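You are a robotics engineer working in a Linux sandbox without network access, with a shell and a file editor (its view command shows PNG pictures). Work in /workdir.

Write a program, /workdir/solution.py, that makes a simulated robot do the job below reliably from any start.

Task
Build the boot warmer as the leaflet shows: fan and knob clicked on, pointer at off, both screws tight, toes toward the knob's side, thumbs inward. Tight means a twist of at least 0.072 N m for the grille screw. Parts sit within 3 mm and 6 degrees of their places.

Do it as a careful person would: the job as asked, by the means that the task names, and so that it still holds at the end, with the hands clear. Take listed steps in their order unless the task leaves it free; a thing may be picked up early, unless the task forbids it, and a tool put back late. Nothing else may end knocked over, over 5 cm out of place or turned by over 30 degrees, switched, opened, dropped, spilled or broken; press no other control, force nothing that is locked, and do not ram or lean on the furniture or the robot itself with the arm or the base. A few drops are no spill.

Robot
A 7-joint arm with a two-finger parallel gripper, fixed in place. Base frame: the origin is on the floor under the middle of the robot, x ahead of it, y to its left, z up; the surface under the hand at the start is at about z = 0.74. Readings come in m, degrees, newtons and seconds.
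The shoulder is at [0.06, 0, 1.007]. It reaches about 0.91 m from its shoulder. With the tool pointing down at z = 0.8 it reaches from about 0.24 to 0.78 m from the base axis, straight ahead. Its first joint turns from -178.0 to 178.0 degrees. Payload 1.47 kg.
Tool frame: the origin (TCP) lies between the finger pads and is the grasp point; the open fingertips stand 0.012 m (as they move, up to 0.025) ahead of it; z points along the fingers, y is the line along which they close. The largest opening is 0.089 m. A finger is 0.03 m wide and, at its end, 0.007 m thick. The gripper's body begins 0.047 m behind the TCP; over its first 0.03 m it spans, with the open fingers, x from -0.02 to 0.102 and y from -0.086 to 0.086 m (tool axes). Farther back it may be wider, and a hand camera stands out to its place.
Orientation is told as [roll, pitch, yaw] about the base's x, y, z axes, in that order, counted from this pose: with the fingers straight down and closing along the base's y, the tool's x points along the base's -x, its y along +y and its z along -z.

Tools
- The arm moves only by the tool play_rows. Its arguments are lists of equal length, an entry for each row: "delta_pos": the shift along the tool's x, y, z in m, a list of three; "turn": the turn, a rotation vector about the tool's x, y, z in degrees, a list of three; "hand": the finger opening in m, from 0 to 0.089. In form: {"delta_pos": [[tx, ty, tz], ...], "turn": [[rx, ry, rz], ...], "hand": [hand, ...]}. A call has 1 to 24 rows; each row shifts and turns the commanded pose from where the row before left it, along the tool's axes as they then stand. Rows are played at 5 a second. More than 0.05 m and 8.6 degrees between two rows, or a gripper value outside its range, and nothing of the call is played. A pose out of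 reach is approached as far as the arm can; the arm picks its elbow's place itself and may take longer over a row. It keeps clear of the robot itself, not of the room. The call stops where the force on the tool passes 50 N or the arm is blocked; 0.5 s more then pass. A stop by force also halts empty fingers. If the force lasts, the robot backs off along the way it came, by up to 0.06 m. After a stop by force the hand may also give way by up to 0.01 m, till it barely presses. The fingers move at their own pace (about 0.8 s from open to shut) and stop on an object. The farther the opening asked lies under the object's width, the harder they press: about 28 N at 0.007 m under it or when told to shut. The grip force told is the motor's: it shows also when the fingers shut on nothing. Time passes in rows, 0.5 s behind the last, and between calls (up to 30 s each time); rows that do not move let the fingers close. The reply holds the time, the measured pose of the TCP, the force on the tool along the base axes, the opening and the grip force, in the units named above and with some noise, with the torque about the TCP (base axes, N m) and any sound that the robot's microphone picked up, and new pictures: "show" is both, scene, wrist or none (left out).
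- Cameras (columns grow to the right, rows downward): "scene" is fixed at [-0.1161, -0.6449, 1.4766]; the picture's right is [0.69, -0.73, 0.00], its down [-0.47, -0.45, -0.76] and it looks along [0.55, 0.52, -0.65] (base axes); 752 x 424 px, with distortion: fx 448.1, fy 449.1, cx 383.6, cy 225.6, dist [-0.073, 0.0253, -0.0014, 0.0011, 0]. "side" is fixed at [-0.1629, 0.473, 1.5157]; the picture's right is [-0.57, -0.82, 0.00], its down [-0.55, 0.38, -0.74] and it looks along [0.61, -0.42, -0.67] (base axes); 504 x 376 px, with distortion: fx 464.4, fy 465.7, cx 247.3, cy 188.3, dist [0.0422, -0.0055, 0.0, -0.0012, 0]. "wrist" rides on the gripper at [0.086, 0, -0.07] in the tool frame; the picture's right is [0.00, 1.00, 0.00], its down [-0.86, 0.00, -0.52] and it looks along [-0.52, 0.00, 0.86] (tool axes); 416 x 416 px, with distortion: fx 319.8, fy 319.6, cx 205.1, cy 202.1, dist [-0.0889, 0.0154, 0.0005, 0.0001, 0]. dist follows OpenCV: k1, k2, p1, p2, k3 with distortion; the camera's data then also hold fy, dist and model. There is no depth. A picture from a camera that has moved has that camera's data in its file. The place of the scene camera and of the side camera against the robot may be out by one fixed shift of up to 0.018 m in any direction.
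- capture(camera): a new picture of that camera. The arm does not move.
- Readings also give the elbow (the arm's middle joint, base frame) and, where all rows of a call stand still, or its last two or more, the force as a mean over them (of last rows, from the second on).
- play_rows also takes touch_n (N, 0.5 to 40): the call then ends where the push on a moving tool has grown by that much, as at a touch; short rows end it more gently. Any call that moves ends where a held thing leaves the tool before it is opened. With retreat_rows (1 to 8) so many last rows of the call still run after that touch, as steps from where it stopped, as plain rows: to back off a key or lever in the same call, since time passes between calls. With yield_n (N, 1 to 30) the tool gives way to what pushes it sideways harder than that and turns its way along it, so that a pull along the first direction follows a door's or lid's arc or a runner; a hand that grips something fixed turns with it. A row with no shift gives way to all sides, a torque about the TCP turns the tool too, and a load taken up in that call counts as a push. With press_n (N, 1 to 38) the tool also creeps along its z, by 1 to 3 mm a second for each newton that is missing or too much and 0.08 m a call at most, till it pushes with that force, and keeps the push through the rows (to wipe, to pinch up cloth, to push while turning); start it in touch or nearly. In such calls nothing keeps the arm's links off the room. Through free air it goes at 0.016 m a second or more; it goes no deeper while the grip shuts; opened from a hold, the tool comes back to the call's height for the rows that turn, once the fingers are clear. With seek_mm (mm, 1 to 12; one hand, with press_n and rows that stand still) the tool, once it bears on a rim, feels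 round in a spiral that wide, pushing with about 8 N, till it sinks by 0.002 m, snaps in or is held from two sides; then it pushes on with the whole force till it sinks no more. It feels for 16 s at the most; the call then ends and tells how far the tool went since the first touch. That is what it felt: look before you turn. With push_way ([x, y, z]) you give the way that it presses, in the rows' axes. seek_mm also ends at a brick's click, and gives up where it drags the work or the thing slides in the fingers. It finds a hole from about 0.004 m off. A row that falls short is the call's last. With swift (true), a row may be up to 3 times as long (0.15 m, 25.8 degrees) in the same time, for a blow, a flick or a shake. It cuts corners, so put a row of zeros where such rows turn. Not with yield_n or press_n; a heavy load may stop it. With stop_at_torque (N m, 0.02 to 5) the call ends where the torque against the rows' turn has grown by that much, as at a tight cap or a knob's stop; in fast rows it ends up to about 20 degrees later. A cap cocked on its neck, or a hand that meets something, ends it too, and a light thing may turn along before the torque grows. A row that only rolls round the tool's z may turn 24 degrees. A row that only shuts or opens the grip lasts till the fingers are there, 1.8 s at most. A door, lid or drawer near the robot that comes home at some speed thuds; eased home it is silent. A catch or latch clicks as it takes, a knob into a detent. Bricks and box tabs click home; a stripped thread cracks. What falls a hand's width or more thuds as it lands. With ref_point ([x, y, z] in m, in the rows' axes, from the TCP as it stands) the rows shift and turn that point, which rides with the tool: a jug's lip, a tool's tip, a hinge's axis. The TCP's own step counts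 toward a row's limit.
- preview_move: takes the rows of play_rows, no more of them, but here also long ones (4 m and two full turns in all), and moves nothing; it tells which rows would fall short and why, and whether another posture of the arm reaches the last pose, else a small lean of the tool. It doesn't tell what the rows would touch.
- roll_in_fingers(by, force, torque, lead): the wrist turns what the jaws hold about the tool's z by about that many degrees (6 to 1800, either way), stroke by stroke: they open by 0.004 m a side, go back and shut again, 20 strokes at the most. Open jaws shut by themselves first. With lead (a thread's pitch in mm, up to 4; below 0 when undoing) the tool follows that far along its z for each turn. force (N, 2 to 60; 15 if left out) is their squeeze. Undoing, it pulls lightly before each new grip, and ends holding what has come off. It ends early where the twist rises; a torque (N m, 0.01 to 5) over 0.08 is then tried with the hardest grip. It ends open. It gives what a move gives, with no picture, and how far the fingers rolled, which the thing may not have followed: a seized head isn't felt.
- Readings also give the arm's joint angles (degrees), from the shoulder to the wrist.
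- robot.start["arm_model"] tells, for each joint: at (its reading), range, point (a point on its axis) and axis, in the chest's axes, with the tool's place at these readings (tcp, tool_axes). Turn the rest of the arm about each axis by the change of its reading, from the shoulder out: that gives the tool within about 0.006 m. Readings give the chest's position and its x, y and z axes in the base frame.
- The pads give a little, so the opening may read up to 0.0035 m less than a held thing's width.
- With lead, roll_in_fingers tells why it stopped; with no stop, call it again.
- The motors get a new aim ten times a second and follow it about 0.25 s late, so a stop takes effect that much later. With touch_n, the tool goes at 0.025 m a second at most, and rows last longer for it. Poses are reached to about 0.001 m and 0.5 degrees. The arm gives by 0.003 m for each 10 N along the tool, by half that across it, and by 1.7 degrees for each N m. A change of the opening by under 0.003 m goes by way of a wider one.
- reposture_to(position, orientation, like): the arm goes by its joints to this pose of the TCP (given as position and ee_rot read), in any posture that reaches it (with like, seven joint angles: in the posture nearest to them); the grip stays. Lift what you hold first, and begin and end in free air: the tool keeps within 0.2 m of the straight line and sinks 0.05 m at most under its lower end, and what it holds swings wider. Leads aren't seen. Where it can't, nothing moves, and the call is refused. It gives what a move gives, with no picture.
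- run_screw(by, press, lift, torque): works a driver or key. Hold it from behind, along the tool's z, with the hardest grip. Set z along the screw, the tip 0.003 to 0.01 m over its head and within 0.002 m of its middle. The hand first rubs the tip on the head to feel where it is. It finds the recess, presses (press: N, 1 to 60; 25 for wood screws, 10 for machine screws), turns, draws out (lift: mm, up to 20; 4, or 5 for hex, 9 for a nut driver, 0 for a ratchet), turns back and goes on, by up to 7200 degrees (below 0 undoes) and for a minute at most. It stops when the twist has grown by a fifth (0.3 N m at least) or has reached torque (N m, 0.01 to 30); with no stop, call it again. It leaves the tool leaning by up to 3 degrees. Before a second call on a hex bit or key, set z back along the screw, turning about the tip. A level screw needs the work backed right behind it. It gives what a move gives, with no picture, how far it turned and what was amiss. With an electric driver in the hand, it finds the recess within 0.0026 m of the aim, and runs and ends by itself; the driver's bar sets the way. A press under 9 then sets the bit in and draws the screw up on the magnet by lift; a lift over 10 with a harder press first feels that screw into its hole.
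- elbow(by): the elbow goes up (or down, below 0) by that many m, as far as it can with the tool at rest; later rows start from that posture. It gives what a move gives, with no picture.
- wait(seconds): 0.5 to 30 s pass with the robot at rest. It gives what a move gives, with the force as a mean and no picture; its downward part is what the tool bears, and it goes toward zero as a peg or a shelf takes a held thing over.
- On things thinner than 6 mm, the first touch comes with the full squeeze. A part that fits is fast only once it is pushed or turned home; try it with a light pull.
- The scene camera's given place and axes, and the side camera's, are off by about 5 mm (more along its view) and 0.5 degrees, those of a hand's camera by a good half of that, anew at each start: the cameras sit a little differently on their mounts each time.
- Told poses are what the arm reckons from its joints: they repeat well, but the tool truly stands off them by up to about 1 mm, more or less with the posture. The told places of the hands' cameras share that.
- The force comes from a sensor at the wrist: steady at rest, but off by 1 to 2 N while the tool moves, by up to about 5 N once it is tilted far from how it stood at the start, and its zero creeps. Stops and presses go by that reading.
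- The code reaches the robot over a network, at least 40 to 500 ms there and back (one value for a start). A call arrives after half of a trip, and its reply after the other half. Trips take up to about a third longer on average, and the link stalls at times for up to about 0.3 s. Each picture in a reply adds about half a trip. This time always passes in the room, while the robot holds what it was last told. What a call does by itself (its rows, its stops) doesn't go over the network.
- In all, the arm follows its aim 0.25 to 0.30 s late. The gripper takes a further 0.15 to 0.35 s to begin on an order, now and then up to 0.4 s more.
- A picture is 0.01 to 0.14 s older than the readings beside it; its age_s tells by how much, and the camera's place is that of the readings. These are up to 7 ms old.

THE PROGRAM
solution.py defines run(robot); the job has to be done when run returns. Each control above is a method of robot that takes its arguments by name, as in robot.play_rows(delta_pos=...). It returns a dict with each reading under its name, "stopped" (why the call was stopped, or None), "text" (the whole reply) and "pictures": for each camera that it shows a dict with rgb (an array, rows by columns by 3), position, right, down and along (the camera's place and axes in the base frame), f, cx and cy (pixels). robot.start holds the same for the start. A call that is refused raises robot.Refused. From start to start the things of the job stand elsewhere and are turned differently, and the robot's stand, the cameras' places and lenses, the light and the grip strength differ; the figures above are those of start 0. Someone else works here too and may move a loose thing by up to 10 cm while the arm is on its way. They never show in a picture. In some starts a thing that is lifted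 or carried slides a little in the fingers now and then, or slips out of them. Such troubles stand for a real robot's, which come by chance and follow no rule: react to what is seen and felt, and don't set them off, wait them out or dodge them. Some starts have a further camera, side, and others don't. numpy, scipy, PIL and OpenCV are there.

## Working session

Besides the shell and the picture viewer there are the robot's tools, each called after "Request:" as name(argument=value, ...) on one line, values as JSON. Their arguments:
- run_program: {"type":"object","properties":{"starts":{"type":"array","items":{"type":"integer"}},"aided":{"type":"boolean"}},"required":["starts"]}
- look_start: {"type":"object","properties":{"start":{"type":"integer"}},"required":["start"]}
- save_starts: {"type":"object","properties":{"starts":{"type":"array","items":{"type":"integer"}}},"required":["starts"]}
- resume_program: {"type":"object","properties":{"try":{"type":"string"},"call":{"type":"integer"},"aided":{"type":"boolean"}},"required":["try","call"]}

Start 0 reads:
clock: 0.0
position: [0.459, 0.0577, 1.0024]
ee_rot: [0.1, 0.0, -0.1]
force: [0.0, 0.0, 0.0]
torque: [0.0, 0.0, 0.0]
opening: 0.0888
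gripper_force: 0.0
joint angles: [55.0, -19.2, -41.6, 125.3, -13.4, 69.8, -160.1]
elbow: [0.0551, -0.0691, 1.2969]
chest position: [0.0001, 0.0001, 1.0069]
chest axes: [[1.0, -0.0002, 0.0], [0.0002, 1.0, 0.0], [0.0, 0.0, 1.0]]
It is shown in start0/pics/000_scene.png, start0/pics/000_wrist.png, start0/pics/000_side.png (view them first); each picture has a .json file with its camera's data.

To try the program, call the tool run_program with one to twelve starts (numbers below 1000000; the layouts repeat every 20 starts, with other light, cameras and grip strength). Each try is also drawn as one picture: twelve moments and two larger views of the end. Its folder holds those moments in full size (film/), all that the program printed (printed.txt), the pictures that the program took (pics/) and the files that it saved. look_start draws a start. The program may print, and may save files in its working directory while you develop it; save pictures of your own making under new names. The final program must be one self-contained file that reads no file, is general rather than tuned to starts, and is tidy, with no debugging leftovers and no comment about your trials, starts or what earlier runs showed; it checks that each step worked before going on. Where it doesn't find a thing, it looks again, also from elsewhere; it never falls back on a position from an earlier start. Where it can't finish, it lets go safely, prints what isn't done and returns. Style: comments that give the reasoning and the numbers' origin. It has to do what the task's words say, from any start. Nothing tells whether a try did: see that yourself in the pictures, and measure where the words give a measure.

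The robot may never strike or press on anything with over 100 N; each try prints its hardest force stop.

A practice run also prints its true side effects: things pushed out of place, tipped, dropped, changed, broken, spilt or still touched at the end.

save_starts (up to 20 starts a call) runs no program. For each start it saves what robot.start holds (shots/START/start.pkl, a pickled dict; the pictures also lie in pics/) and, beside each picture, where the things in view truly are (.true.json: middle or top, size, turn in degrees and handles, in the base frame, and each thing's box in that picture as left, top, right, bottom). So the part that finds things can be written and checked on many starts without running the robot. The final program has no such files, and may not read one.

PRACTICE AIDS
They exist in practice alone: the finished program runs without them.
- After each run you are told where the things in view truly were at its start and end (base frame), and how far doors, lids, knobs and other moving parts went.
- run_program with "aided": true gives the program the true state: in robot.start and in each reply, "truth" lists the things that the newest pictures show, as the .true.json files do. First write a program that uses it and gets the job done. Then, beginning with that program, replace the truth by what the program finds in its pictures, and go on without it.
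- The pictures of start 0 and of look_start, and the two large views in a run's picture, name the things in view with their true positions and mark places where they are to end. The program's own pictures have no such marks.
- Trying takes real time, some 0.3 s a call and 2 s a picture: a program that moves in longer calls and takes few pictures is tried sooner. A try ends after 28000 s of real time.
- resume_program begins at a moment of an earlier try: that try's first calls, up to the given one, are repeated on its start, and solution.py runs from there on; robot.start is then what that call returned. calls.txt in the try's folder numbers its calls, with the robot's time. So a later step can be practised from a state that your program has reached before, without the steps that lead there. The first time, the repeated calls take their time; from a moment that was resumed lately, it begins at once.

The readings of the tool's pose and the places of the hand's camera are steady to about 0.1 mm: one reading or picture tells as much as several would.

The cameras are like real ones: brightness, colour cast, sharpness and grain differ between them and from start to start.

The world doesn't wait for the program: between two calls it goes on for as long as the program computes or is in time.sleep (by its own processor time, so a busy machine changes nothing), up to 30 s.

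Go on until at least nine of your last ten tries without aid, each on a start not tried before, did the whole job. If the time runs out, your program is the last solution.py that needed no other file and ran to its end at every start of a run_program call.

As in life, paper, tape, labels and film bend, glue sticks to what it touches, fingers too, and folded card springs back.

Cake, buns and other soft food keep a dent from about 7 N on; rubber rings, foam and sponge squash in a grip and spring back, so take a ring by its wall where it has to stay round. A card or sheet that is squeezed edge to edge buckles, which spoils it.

```bash
cd /workdir; ls -laR . | head -50; cat start0/pics/*.json; nproc; free -g; python3 -V; python3 -c "import cv2, scipy, numpy; print(cv2.__version__, scipy.__version__, numpy.__version__)"
```

```text
.:
total 16
drwxr-xr-x  4 agent agent 4096 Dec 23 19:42 .
drwxr-xr-x 22 root  root  4096 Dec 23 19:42 ..
drwxr-xr-x  2 agent agent 4096 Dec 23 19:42 pics
drwxr-xr-x  3 agent agent 4096 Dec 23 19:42 start0

./pics:
total 8
drwxr-xr-x 2 agent agent 4096 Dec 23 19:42 .
drwxr-xr-x 4 agent agent 4096 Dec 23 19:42 ..

./start0:
total 12
drwxr-xr-x 3 agent agent 4096 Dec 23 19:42 .
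drwxr-xr-x 4 agent agent 4096 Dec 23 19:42 ..
drwxr-xr-x 2 agent agent 4096 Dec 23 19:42 pics

./start0/pics:
total 1108
drwxr-xr-x 2 agent agent   4096 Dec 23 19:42 .
drwxr-xr-x 3 agent agent   4096 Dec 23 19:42 ..
-rw-r--r-- 1 agent agent    277 Jan  1  1970 000_scene.json
-rw-r--r-- 1 agent agent 581340 Jan  1  1970 000_scene.png
-rw-r--r-- 1 agent agent    274 Jan  1  1970 000_side.json
-rw-r--r-- 1 agent agent 329062 Jan  1  1970 000_side.png
-rw-r--r-- 1 agent agent    275 Jan  1  1970 000_wrist.json
-rw-r--r-- 1 agent agent 199058 Jan  1  1970 000_wrist.png
{"position": [-0.1161, -0.6449, 1.4766], "right": [0.6883, -0.7255, 0.0], "down": [-0.471, -0.4468, -0.7606], "along": [0.5518, 0.5235, -0.6492], "f": 448.1, "cx": 383.6, "cy": 225.6, "fy": 449.1, "dist": [-0.073, 0.0253, -0.0014, 0.0011, 0], "model": "radial", "age_s": 0.021}{"position": [-0.1629, 0.473, 1.5157], "right": [-0.5651, -0.825, 0.0], "down": [-0.5545, 0.3798, -0.7405], "along": [0.6109, -0.4184, -0.6721], "f": 464.4, "cx": 247.3, "cy": 188.3, "fy": 465.7, "dist": [0.0422, -0.0055, 0.0, -0.0012, 0], "model": "radial", "age_s": 0.018}{"position": [0.3727, 0.0578, 1.0721], "right": [0.0019, 1.0, -0.0006], "down": [0.8561, -0.0012, 0.5168], "along": [0.5169, -0.0015, -0.8561], "f": 319.8, "cx": 205.1, "cy": 202.1, "fy": 319.6, "dist": [-0.0889, 0.0154, 0.0005, 0.0001, 0], "model": "radial", "age_s": 0.035}2
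               total        used        free      shared  buff/cache   available
Mem:               3           0           3           0           0           3
Swap:              0           0           0
Python 3.13.15
4.12.0 1.16.1 2.3.5
```

View /workdir/start0/pics/000_scene.png

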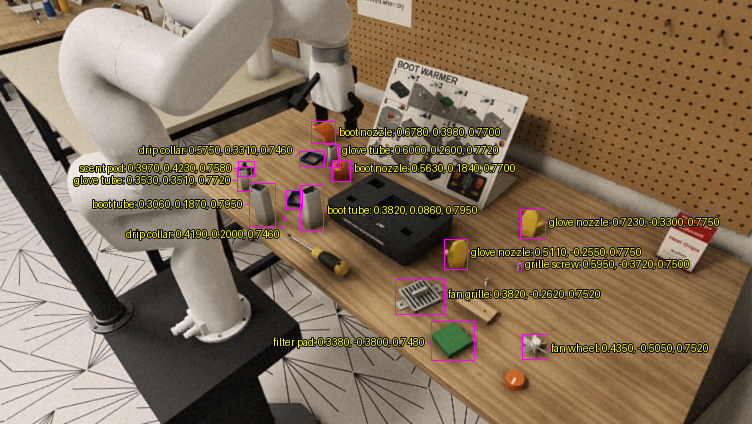

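View /workdir/start0/pics/000_wrist.png

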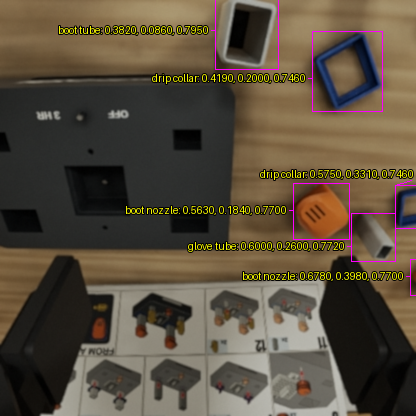

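View /workdir/start0/pics/000_side.png

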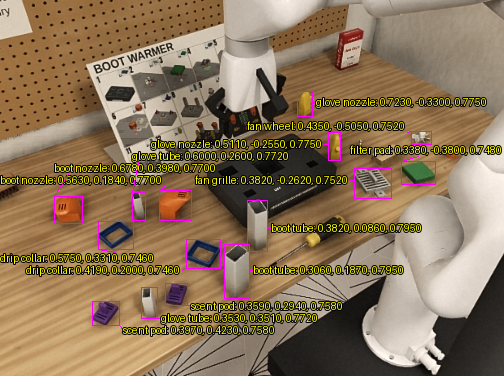

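Request:
save_starts(starts=[0,1,2,3,4,5,6,7,8,9,10,11,12,13,14,15,16,17,18,19])

```text
shots/0: start.pkl, pics/000_scene.true.json, pics/000_wrist.true.json, pics/000_side.true.json
shots/1: start.pkl, pics/000_scene.true.json, pics/000_wrist.true.json, pics/000_side.true.json
shots/2: start.pkl, pics/000_scene.true.json, pics/000_wrist.true.json, pics/000_side.true.json
shots/3: start.pkl, pics/000_scene.true.json, pics/000_wrist.true.json, pics/000_side.true.json
shots/4: start.pkl, pics/000_scene.true.json, pics/000_wrist.true.json, pics/000_side.true.json
shots/5: start.pkl, pics/000_scene.true.json, pics/000_wrist.true.json, pics/000_side.true.json
shots/6: start.pkl, pics/000_scene.true.json, pics/000_wrist.true.json, pics/000_side.true.json
shots/7: start.pkl, pics/000_scene.true.json, pics/000_wrist.true.json, pics/000_side.true.json
shots/8: start.pkl, pics/000_scene.true.json, pics/000_wrist.true.json, pics/000_side.true.json
shots/9: start.pkl, pics/000_scene.true.json, pics/000_wrist.true.json, pics/000_side.true.json
shots/10: start.pkl, pics/000_scene.true.json, pics/000_wrist.true.json, pics/000_side.true.json
shots/11: start.pkl, pics/000_scene.true.json, pics/000_wrist.true.json, pics/000_side.true.json
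shots/12: start.pkl, pics/000_scene.true.json, pics/000_wrist.true.json, pics/000_side.true.json
shots/13: start.pkl, pics/000_scene.true.json, pics/000_wrist.true.json, pics/000_side.true.json
shots/14: start.pkl, pics/000_scene.true.json, pics/000_wrist.true.json, pics/000_side.true.json
shots/15: start.pkl, pics/000_scene.true.json, pics/000_wrist.true.json, pics/000_side.true.json
shots/16: start.pkl, pics/000_scene.true.json, pics/000_wrist.true.json, pics/000_side.true.json
shots/17: start.pkl, pics/000_scene.true.json, pics/000_wrist.true.json, pics/000_side.true.json
shots/18: start.pkl, pics/000_scene.true.json, pics/000_wrist.true.json, pics/000_side.true.json
shots/19: start.pkl, pics/000_scene.true.json, pics/000_wrist.true.json, pics/000_side.true.json
```

Request:
look_start(start=1)

```text
clock: 0.0
position: [0.3551, -0.2825, 1.0113]
ee_rot: [0.1, 0.1, 0.0]
force: [0.0, 0.0, 0.0]
torque: [0.0, 0.0, 0.0]
opening: 0.0888
gripper_force: 0.0
joint angles: [-43.5, -13.0, -0.3, 123.3, -0.1, 69.9, 136.3]
elbow: [0.049, 0.0101, 1.3041]
chest position: [0.0001, 0.0001, 1.0068]
chest axes: [[1.0, 0.0, 0.0], [0.0, 1.0, 0.0], [0.0, 0.0, 1.0]]
pictures: runs/002_start1/pics/000_scene.png, runs/002_start1/pics/000_wrist.png, runs/002_start1/pics/000_side.png
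```

```bash
cd /workdir; ls -R shots/0 shots/1 shots/2; cat shots/0/pics/*.true.json; python3 -c "
import pickle
d=pickle.load(open('shots/0/start.pkl','rb'))
for k,v in d.items():
    if k=='pictures':
        for c,p in v.items(): print(c,{a:(b.shape if a=='rgb' else b) for a,b in p.items()})
    else: print(k,repr(v))
"; pip list 2>/dev/null
```

```text
shots/0:
pics
start.pkl

shots/0/pics:
000_scene.json
000_scene.png
000_scene.true.json
000_side.json
000_side.png
000_side.true.json
000_wrist.json
000_wrist.png
000_wrist.true.json

shots/1:
pics
start.pkl

shots/1/pics:
000_scene.json
000_scene.png
000_scene.true.json
000_side.json
000_side.png
000_side.true.json
000_wrist.json
000_wrist.png
000_wrist.true.json

shots/2:
pics
start.pkl

shots/2/pics:
000_scene.json
000_scene.png
000_scene.true.json
000_side.json
000_side.png
000_side.true.json
000_wrist.json
000_wrist.png
000_wrist.true.json
{"time_s": 0.0, "things": [{"name": "filter pad", "centre": [0.338, -0.38, 0.748], "size": [0.058, 0.058, 0.016], "yaw": 76.0, "tilt": 0, "foot_top_z": [0.74, 0.756], "box": [431, 321, 474, 360]}, {"name": "fan grille", "centre": [0.382, -0.262, 0.752], "size": [0.066, 0.108, 0.025], "yaw": -107.0, "tilt": 0, "foot_top_z": [0.74, 0.765], "box": [395, 279, 444, 314]}, {"name": "scent pod", "centre": [0.359, 0.294, 0.758], "size": [0.04, 0.03, 0.036], "yaw": 134.0, "tilt": 0, "foot_top_z": [0.74, 0.776]}, {"name": "boot tube", "centre": [0.306, 0.187, 0.795], "size": [0.04, 0.03, 0.11], "yaw": 103.0, "tilt": 0, "foot_top_z": [0.74, 0.85], "box": [249, 183, 275, 226]}, {"name": "drip collar", "centre": [0.575, 0.331, 0.746], "size": [0.058, 0.05, 0.012], "yaw": -77.0, "tilt": 0, "foot_top_z": [0.74, 0.752], "box": [299, 151, 324, 166]}, {"name": "boot nozzle", "centre": [0.563, 0.184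, 0.77], "size": [0.047, 0.072, 0.06], "yaw": -45.0, "tilt": 0, "foot_top_z": [0.74, 0.8], "box": [332, 160, 350, 181]}, {"name": "glove tube", "centre": [0.353, 0.351, 0.772], "size": [0.025, 0.019, 0.065], "yaw": 153.0, "tilt": 0, "foot_top_z": [0.74, 0.805], "box": [237, 167, 251, 191]}, {"name": "glove nozzle", "centre": [0.511, -0.255, 0.775], "size": [0.053, 0.026, 0.07], "yaw": 150.0, "tilt": 0, "foot_top_z": [0.74, 0.81], "box": [444, 239, 467, 269]}, {"name": "scent pod", "centre": [0.397, 0.423, 0.758], "size": [0.04, 0.03, 0.036], "yaw": 121.0, "tilt": 0, "foot_top_z": [0.74, 0.776], "box": [238, 161, 254, 176]}, {"name": "boot tube", "centre": [0.382, 0.086, 0.795], "size": [0.04, 0.03, 0.11], "yaw": -9.0, "tilt": 0, "foot_top_z": [0.74, 0.85], "box": [300, 185, 323, 230]}, {"name": "drip collar", "centre": [0.419, 0.2, 0.746], "size": [0.058, 0.05, 0.012], "yaw": 31.0, "tilt": 0, "foot_top_z": [0.74, 0.752], "box": [286, 190, 302, 208]}, {"name": "boot nozzle", "centre": [0.678, 0.398, 0.77], "size": [0.047, 0.072, 0.06], "yaw": -114.0, "tilt": 0, "foot_top_z": [0.74, 0.8], "box": [311, 121, 335, 143]}, {"name": "glove tube", "centre": [0.6, 0.26, 0.772], "size": [0.025, 0.019, 0.065], "yaw": -13.0, "tilt": 0, "foot_top_z": [0.74, 0.805], "box": [327, 144, 338, 167]}, {"name": "glove nozzle", "centre": [0.723, -0.33, 0.775], "size": [0.053, 0.026, 0.07], "yaw": -73.0, "tilt": 0, "foot_top_z": [0.74, 0.81], "box": [520, 209, 545, 238]}, {"name": "fan wheel", "centre": [0.435, -0.505, 0.752], "size": [0.049, 0.046, 0.024], "yaw": 93.0, "tilt": 0, "foot_top_z": [0.74, 0.764], "box": [522, 334, 547, 359]}, {"name": "grille screw", "centre": [0.595, -0.372, 0.75], "size": [0.009, 0.009, 0.02], "yaw": -135.0, "tilt": 0, "foot_top_z": [0.74, 0.76], "box": [517, 262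, 521, 270]}]}{"time_s": 0.0, "things": [{"name": "filter pad", "centre": [0.338, -0.38, 0.748], "size": [0.058, 0.058, 0.016], "yaw": 76.0, "tilt": 0, "foot_top_z": [0.74, 0.756], "box": [401, 161, 435, 184]}, {"name": "fan grille", "centre": [0.382, -0.262, 0.752], "size": [0.066, 0.108, 0.025], "yaw": -107.0, "tilt": 0, "foot_top_z": [0.74, 0.765], "box": [354, 168, 391, 198]}, {"name": "scent pod", "centre": [0.359, 0.294, 0.758], "size": [0.04, 0.03, 0.036], "yaw": 134.0, "tilt": 0, "foot_top_z": [0.74, 0.776], "box": [165, 283, 187, 305]}, {"name": "boot tube", "centre": [0.306, 0.187, 0.795], "size": [0.04, 0.03, 0.11], "yaw": 103.0, "tilt": 0, "foot_top_z": [0.74, 0.85], "box": [224, 244, 249, 298]}, {"name": "drip collar", "centre": [0.575, 0.331, 0.746], "size": [0.058, 0.05, 0.012], "yaw": -77.0, "tilt": 0, "foot_top_z": [0.74, 0.752], "box": [98, 221, 133, 249]}, {"name": "boot nozzle", "centre": [0.563, 0.184, 0.77], "size": [0.047, 0.072, 0.06], "yaw": -45.0, "tilt": 0, "foot_top_z": [0.74, 0.8], "box": [159, 190, 191, 220]}, {"name": "glove tube", "centre": [0.353, 0.351, 0.772], "size": [0.025, 0.019, 0.065], "yaw": 153.0, "tilt": 0, "foot_top_z": [0.74, 0.805], "box": [141, 287, 157, 318]}, {"name": "glove nozzle", "centre": [0.511, -0.255, 0.775], "size": [0.053, 0.026, 0.07], "yaw": 150.0, "tilt": 0, "foot_top_z": [0.74, 0.81], "box": [328, 132, 340, 160]}, {"name": "scent pod", "centre": [0.397, 0.423, 0.758], "size": [0.04, 0.03, 0.036], "yaw": 121.0, "tilt": 0, "foot_top_z": [0.74, 0.776], "box": [92, 301, 119, 325]}, {"name": "boot tube", "centre": [0.382, 0.086, 0.795], "size": [0.04, 0.03, 0.11], "yaw": -9.0, "tilt": 0, "foot_top_z": [0.74, 0.85], "box": [247, 200, 267, 251]}, {"name": "drip collar", "centre": [0.419, 0.2, 0.746], "size": [0.058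, 0.05, 0.012], "yaw": 31.0, "tilt": 0, "foot_top_z": [0.74, 0.752], "box": [186, 239, 220, 268]}, {"name": "boot nozzle", "centre": [0.678, 0.398, 0.77], "size": [0.047, 0.072, 0.06], "yaw": -114.0, "tilt": 0, "foot_top_z": [0.74, 0.8], "box": [54, 196, 82, 223]}, {"name": "glove tube", "centre": [0.6, 0.26, 0.772], "size": [0.025, 0.019, 0.065], "yaw": -13.0, "tilt": 0, "foot_top_z": [0.74, 0.805], "box": [132, 192, 145, 220]}, {"name": "glove nozzle", "centre": [0.723, -0.33, 0.775], "size": [0.053, 0.026, 0.07], "yaw": -73.0, "tilt": 0, "foot_top_z": [0.74, 0.81], "box": [297, 91, 312, 116]}, {"name": "fan wheel", "centre": [0.435, -0.505, 0.752], "size": [0.049, 0.046, 0.024], "yaw": 93.0, "tilt": 0, "foot_top_z": [0.74, 0.764], "box": [411, 131, 431, 144]}, {"name": "grille screw", "centre": [0.595, -0.372, 0.75], "size": [0.009, 0.009, 0.02], "yaw": -135.0, "tilt": 0, "foot_top_z": [0.74, 0.76]}]}{"time_s": 0.0, "things": [{"name": "filter pad", "centre": [0.338, -0.38, 0.748], "size": [0.058, 0.058, 0.016], "yaw": 76.0, "tilt": 0, "foot_top_z": [0.74, 0.756]}, {"name": "fan grille", "centre": [0.382, -0.262, 0.752], "size": [0.066, 0.108, 0.025], "yaw": -107.0, "tilt": 0, "foot_top_z": [0.74, 0.765]}, {"name": "scent pod", "centre": [0.359, 0.294, 0.758], "size": [0.04, 0.03, 0.036], "yaw": 134.0, "tilt": 0, "foot_top_z": [0.74, 0.776]}, {"name": "boot tube", "centre": [0.306, 0.187, 0.795], "size": [0.04, 0.03, 0.11], "yaw": 103.0, "tilt": 0, "foot_top_z": [0.74, 0.85]}, {"name": "drip collar", "centre": [0.575, 0.331, 0.746], "size": [0.058, 0.05, 0.012], "yaw": -77.0, "tilt": 0, "foot_top_z": [0.74, 0.752], "box": [395, 185, 428, 228]}, {"name": "boot nozzle", "centre": [0.563, 0.184, 0.77], "size": [0.047, 0.072, 0.06], "yaw": -45.0, "tilt": 0, "foot_top_z":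 [0.74, 0.8], "box": [293, 183, 349, 239]}, {"name": "glove tube", "centre": [0.353, 0.351, 0.772], "size": [0.025, 0.019, 0.065], "yaw": 153.0, "tilt": 0, "foot_top_z": [0.74, 0.805]}, {"name": "glove nozzle", "centre": [0.511, -0.255, 0.775], "size": [0.053, 0.026, 0.07], "yaw": 150.0, "tilt": 0, "foot_top_z": [0.74, 0.81]}, {"name": "scent pod", "centre": [0.397, 0.423, 0.758], "size": [0.04, 0.03, 0.036], "yaw": 121.0, "tilt": 0, "foot_top_z": [0.74, 0.776]}, {"name": "boot tube", "centre": [0.382, 0.086, 0.795], "size": [0.04, 0.03, 0.11], "yaw": -9.0, "tilt": 0, "foot_top_z": [0.74, 0.85], "box": [215, -3, 278, 69]}, {"name": "drip collar", "centre": [0.419, 0.2, 0.746], "size": [0.058, 0.05, 0.012], "yaw": 31.0, "tilt": 0, "foot_top_z": [0.74, 0.752], "box": [312, 31, 382, 111]}, {"name": "boot nozzle", "centre": [0.678, 0.398, 0.77], "size": [0.047, 0.072, 0.06], "yaw": -114.0, "tilt": 0, "foot_top_z": [0.74, 0.8], "box": [410, 259, 427, 295]}, {"name": "glove tube", "centre": [0.6, 0.26, 0.772], "size": [0.025, 0.019, 0.065], "yaw": -13.0, "tilt": 0, "foot_top_z": [0.74, 0.805], "box": [351, 213, 395, 261]}, {"name": "glove nozzle", "centre": [0.723, -0.33, 0.775], "size": [0.053, 0.026, 0.07], "yaw": -73.0, "tilt": 0, "foot_top_z": [0.74, 0.81]}, {"name": "fan wheel", "centre": [0.435, -0.505, 0.752], "size": [0.049, 0.046, 0.024], "yaw": 93.0, "tilt": 0, "foot_top_z": [0.74, 0.764]}, {"name": "grille screw", "centre": [0.595, -0.372, 0.75], "size": [0.009, 0.009, 0.02], "yaw": -135.0, "tilt": 0, "foot_top_z": [0.74, 0.76]}]}stopped None
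text 'clock: 0.0\nposition: [0.459, 0.0577, 1.0024]\nee_rot: [0.1, 0.0, -0.1]\nforce: [0.0, 0.0, 0.0]\ntorque: [0.0, 0.0, 0.0]\nopening: 0.0888\ngripper_force: 0.0\njoint angles: [55.0, -19.2, -41.6, 125.3, -13.4, 69.8, -160.1]\nelbow: [0.0551, -0.0691, 1.2969]\nchest position: [0.0001, 0.0001, 1.0069]\nchest axes: [[1.0, -0.0002, 0.0], [0.0002, 1.0, 0.0], [0.0, 0.0, 1.0]]'
clock 0.0
position [0.459, 0.0577, 1.0024]
ee_rot [0.1, 0.0, -0.1]
force [0.0, 0.0, 0.0]
torque [0.0, 0.0, 0.0]
opening 0.0888
gripper_force 0.0
joint angles [55.0, -19.2, -41.6, 125.3, -13.4, 69.8, -160.1]
elbow [0.0551, -0.0691, 1.2969]
chest position [0.0001, 0.0001, 1.0069]
chest axes [[1.0, -0.0002, 0.0], [0.0002, 1.0, 0.0], [0.0, 0.0, 1.0]]
scene {'position': array([-0.1161, -0.6449,  1.4766]), 'right': array([ 0.6883, -0.7255,  0.    ]), 'down': array([-0.471 , -0.4468, -0.7606]), 'along': array([ 0.5518,  0.5235, -0.6492]), 'f': 448.1, 'cx': 383.6, 'cy': 225.6, 'fy': 449.1, 'dist': array([-0.073 ,  0.0253, -0.0014,  0.0011,  0.    ]), 'model': 'radial', 'age_s': 0.021, 'rgb': (424, 752, 3)}
wrist {'position': array([0.3727, 0.0578, 1.0721]), 'right': array([ 1.9e-03,  1.0e+00, -6.0e-04]), 'down': array([ 0.8561, -0.0012,  0.5168]), 'along': array([ 0.5169, -0.0015, -0.8561]), 'f': 319.8, 'cx': 205.1, 'cy': 202.1, 'fy': 319.6, 'dist': array([-0.0889,  0.0154,  0.0005,  0.0001,  0.    ]), 'model': 'radial', 'age_s': 0.035, 'rgb': (416, 416, 3)}
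side {'position': array([-0.1629,  0.473 ,  1.5157]), 'right': array([-0.5651, -0.825 ,  0.    ]), 'down': array([-0.5545,  0.3798, -0.7405]), 'along': array([ 0.6109, -0.4184, -0.6721]), 'f': 464.4, 'cx': 247.3, 'cy': 188.3, 'fy': 465.7, 'dist': array([ 0.0422, -0.0055,  0.    , -0.0012,  0.    ]), 'model': 'radial', 'age_s': 0.018, 'rgb': (376, 504, 3)}
arm_model {'at': [55.02, -19.2, -41.59, 125.3, -13.39, 69.84, -160.14], 'range': [[-175.0, 175.0], [-116.0, 118.0], [-175.0, 175.0], [-3.0, 181.0], [-175.0, 175.0], [-95.0, 178.0], [-175.0, 175.0]], 'point': [[0.06, 0.0, 0.0], [0.06, 0.0, 0.0], [0.0048, -0.079, 0.2767], [0.0546, -0.0686, 0.2896], [0.3877, 0.032, 0.2422], [0.3877, 0.032, 0.2422], [0.4591, 0.0578, 0.1452]], 'axis': [[0.0, 0.0, 1.0], [-0.8194, 0.5733, 0.0], [-0.1886, -0.2695, 0.9444], [-0.2535, 0.9424, 0.2183], [0.8833, 0.3175, -0.345], [-0.3379, 0.9412, 0.0011], [-0.0007, 0.0009, -1.0]], 'slides': [False, False, False, False, False, False, False], 'tcp': [0.459, 0.0579, -0.0046], 'tool_axes': [[-1.0, 0.0019, 0.0007], [0.0019, 1.0, 0.0009], [-0.0007, 0.0009, -1.0]]}
```

View /workdir/runs/002_start1/pics/000_scene.png

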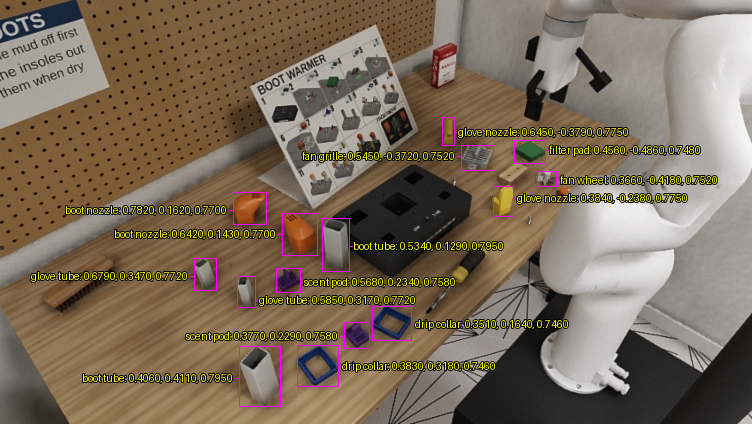

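```bash
cd /workdir; mkdir -p v; python3 -c "
import pickle,cv2,numpy as np
for s in range(20):
    d=pickle.load(open(f'shots/{s}/start.pkl','rb'))
    print(s,d['position'],d['ee_rot'],d['joint angles'],d['chest position'],[ (c,np.round(p['position'],2).tolist(),p['rgb'].shape[:2],p['f']) for c,p in d['pictures'].items()])
ims=[cv2.imread(f'shots/{s}/pics/000_scene.png') for s in range(20)]
for k in range(5):
    a=[cv2.resize(i,(752,424)) for i in ims[4*k:4*k+4]]
    cv2.imwrite(f'v/sc{k}.png',np.vstack([np.hstack(a[:2]),np.hstack(a[2:])]))
cv2.imwrite('v/s0.png',cv2.resize(ims[0][40:420,200:720],None,fx=3,fy=3,interpolation=cv2.INTER_CUBIC))
"
```

```text
0 [0.459, 0.0577, 1.0024] [0.1, 0.0, -0.1] [55.0, -19.2, -41.6, 125.3, -13.4, 69.8, -160.1] [0.0001, 0.0001, 1.0069] [('scene', [-0.12, -0.64, 1.48], (424, 752), 448.1), ('wrist', [0.37, 0.06, 1.07], (416, 416), 319.8), ('side', [-0.16, 0.47, 1.52], (376, 504), 464.4)]
1 [0.3551, -0.2825, 1.0113] [0.1, 0.1, 0.0] [-43.5, -13.0, -0.3, 123.3, -0.1, 69.9, 136.3] [0.0001, 0.0001, 1.0068] [('scene', [-0.01, 0.57, 1.51], (424, 752), 506.9), ('wrist', [0.27, -0.28, 1.08], (416, 416), 319.8), ('side', [0.57, 0.77, 1.46], (376, 504), 389.2)]
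2 [0.2791, 0.3171, 1.08] [0.0, 0.0, 0.1] [54.5, -18.1, 0.7, 116.7, 0.2, 81.3, -124.9] [-0.0, 0.0, 1.0072] [('scene', [-0.39, 0.51, 1.51], (424, 752), 412.2), ('wrist', [0.19, 0.32, 1.15], (416, 416), 319.8), ('side', [0.45, -0.28, 1.73], (376, 504), 295.0)]
3 [0.5175, -0.0464, 1.0323] [0.0, 0.1, 0.0] [91.0, -39.8, -74.2, 107.7, -38.1, 86.2, -155.7] [0.0001, -0.0001, 1.0069] [('scene', [-0.03, 0.87, 1.97], (424, 752), 556.6), ('wrist', [0.43, -0.05, 1.1], (416, 416), 319.8), ('side', [-0.34, 1.42, 1.83], (376, 504), 508.0)]
4 [0.424, -0.3247, 1.0314] [0.0, 0.0, 0.0] [-38.1, 1.7, -3.6, 104.3, 0.1, 74.0, 138.2] [-0.0001, -0.0, 1.007] [('scene', [-0.03, 0.49, 1.68], (424, 752), 527.1), ('wrist', [0.34, -0.32, 1.1], (416, 416), 319.8), ('side', [0.64, -0.64, 1.7], (376, 504), 314.2)]
5 [0.3758, -0.2704, 1.0706] [0.0, 0.0, 0.0] [-36.2, -12.4, -3.9, 113.0, -0.9, 79.3, 140.2] [-0.0001, -0.0001, 1.007] [('scene', [0.12, 0.67, 1.45], (424, 752), 466.6), ('wrist', [0.29, -0.27, 1.14], (416, 416), 319.8), ('side', [-0.09, 1.27, 1.85], (376, 504), 508.0)]
6 [0.4237, 0.1863, 1.0789] [-0.1, 0.0, 0.0] [70.7, -17.7, -36.9, 112.5, -10.6, 81.9, -143.3] [-0.0001, 0.0001, 1.007] [('scene', [-0.03, -0.65, 1.67], (424, 752), 382.5), ('wrist', [0.34, 0.19, 1.15], (416, 416), 319.8), ('side', [0.81, 0.32, 1.64], (376, 504), 362.8)]
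7 [0.4199, 0.33, 1.0632] [0.1, 0.1, 0.0] [40.7, 1.7, 1.8, 99.1, 0.0, 79.2, -137.5] [0.0001, -0.0001, 1.007] [('scene', [-0.24, 0.63, 1.57], (424, 752), 472.9), ('wrist', [0.33, 0.33, 1.13], (416, 416), 319.8), ('side', [-0.89, 0.4, 2.06], (376, 504), 508.0)]
8 [0.4261, 0.3222, 1.0057] [0.1, 0.0, -0.1] [39.6, 2.1, 1.8, 108.1, 0.0, 69.7, -138.5] [-0.0001, -0.0, 1.0069] [('scene', [-0.34, 0.33, 1.61], (424, 752), 490.8), ('wrist', [0.34, 0.32, 1.08], (416, 416), 319.8), ('side', [0.61, -0.36, 1.61], (376, 504), 397.6)]
9 [0.402, 0.3517, 1.063] [0.0, 0.0, 0.0] [44.3, 2.1, 1.5, 98.7, -0.1, 79.1, -134.1] [0.0001, -0.0001, 1.0068] [('scene', [-0.18, -0.59, 1.39], (424, 752), 526.8), ('wrist', [0.32, 0.35, 1.13], (416, 416), 319.8), ('side', [0.41, -0.6, 1.69], (376, 504), 321.2)]
10 [0.3668, 0.2824, 1.083] [0.0, 0.0, 0.0] [41.0, -12.0, 1.4, 110.6, 0.3, 81.4, -137.7] [0.0001, 0.0001, 1.0068] [('scene', [0.56, -0.44, 1.46], (424, 752), 404.1), ('wrist', [0.28, 0.28, 1.15], (416, 416), 319.8), ('side', [-0.33, 0.45, 1.51], (376, 504), 393.6)]
11 [0.2484, 0.3025, 1.0041] [0.1, 0.0, 0.1] [58.7, -23.4, -0.5, 133.7, -0.2, 69.7, -121.8] [0.0, -0.0001, 1.0071] [('scene', [0.64, -0.66, 1.42], (424, 752), 494.2), ('wrist', [0.16, 0.3, 1.07], (416, 416), 319.8), ('side', [-0.12, 0.93, 1.42], (376, 504), 434.7)]
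12 [0.3284, 0.4193, 1.0567] [0.0, 0.0, 0.1] [56.1, 3.6, 1.3, 98.0, -0.1, 78.4, -122.7] [0.0, -0.0, 1.007] [('scene', [0.73, -0.44, 1.52], (424, 752), 385.2), ('wrist', [0.24, 0.42, 1.13], (416, 416), 319.8), ('side', [-0.22, 0.47, 1.52], (376, 504), 392.0)]
13 [0.4019, 0.0899, 1.0771] [0.0, 0.0, 0.0] [70.4, -35.0, -40.3, 121.3, -21.9, 87.0, -143.3] [-0.0001, -0.0, 1.0069] [('scene', [0.29, -0.76, 1.57], (424, 752), 348.4), ('wrist', [0.32, 0.09, 1.15], (416, 416), 319.8), ('side', [0.01, 0.58, 1.57], (376, 504), 373.5)]
14 [0.463, -0.1651, 1.0515] [0.1, 0.0, -0.1] [-54.1, -9.8, 29.1, 112.2, 5.0, 76.5, 153.6] [-0.0001, -0.0, 1.0071] [('scene', [0.24, 0.4, 1.73], (424, 752), 505.2), ('wrist', [0.38, -0.16, 1.12], (416, 416), 319.8), ('side', [-0.02, -0.77, 1.5], (376, 504), 397.5)]
15 [0.4347, 0.0625, 1.0204] [0.0, 0.0, 0.0] [84.8, -43.5, -56.5, 124.9, -35.2, 84.0, -138.7] [0.0001, -0.0001, 1.0069] [('scene', [-0.45, 1.01, 1.79], (424, 752), 556.6), ('wrist', [0.35, 0.06, 1.09], (416, 416), 319.8), ('side', [0.84, 0.54, 1.55], (376, 504), 336.3)]
16 [0.3764, 0.1078, 1.0885] [0.0, 0.0, 0.1] [68.8, -36.5, -34.9, 122.3, -19.9, 89.1, -140.3] [0.0, -0.0001, 1.0068] [('scene', [-0.26, 0.46, 1.62], (424, 752), 426.0), ('wrist', [0.29, 0.11, 1.16], (416, 416), 319.8), ('side', [-0.84, 0.6, 2.09], (376, 504), 508.0)]
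17 [0.221, 0.3388, 1.0261] [0.0, -0.1, 0.0] [62.7, -20.0, 1.6, 127.2, 0.5, 72.8, -115.9] [-0.0001, 0.0002, 1.0069] [('scene', [0.57, -0.4, 1.66], (424, 752), 407.0), ('wrist', [0.13, 0.34, 1.1], (416, 416), 319.8), ('side', [-1.12, 0.37, 1.96], (376, 504), 508.0)]
18 [0.4419, 0.0608, 1.0218] [0.0, 0.0, 0.2] [85.6, -42.4, -57.8, 123.5, -35.0, 83.8, -139.8] [0.0001, 0.0002, 1.0069] [('scene', [-0.38, 0.45, 1.66], (424, 752), 470.0), ('wrist', [0.36, 0.06, 1.09], (416, 416), 319.8), ('side', [-0.91, 0.55, 2.17], (376, 504), 508.0)]
19 [0.3912, 0.0033, 1.0742] [-0.1, 0.1, 0.0] [82.0, -58.0, -47.0, 122.5, -39.2, 101.8, -137.0] [0.0001, -0.0, 1.0071] [('scene', [-0.55, 0.71, 1.77], (424, 752), 556.6), ('wrist', [0.3, 0.0, 1.14], (416, 416), 319.8), ('side', [-1.23, 1.04, 2.25], (376, 504), 508.0)]
```

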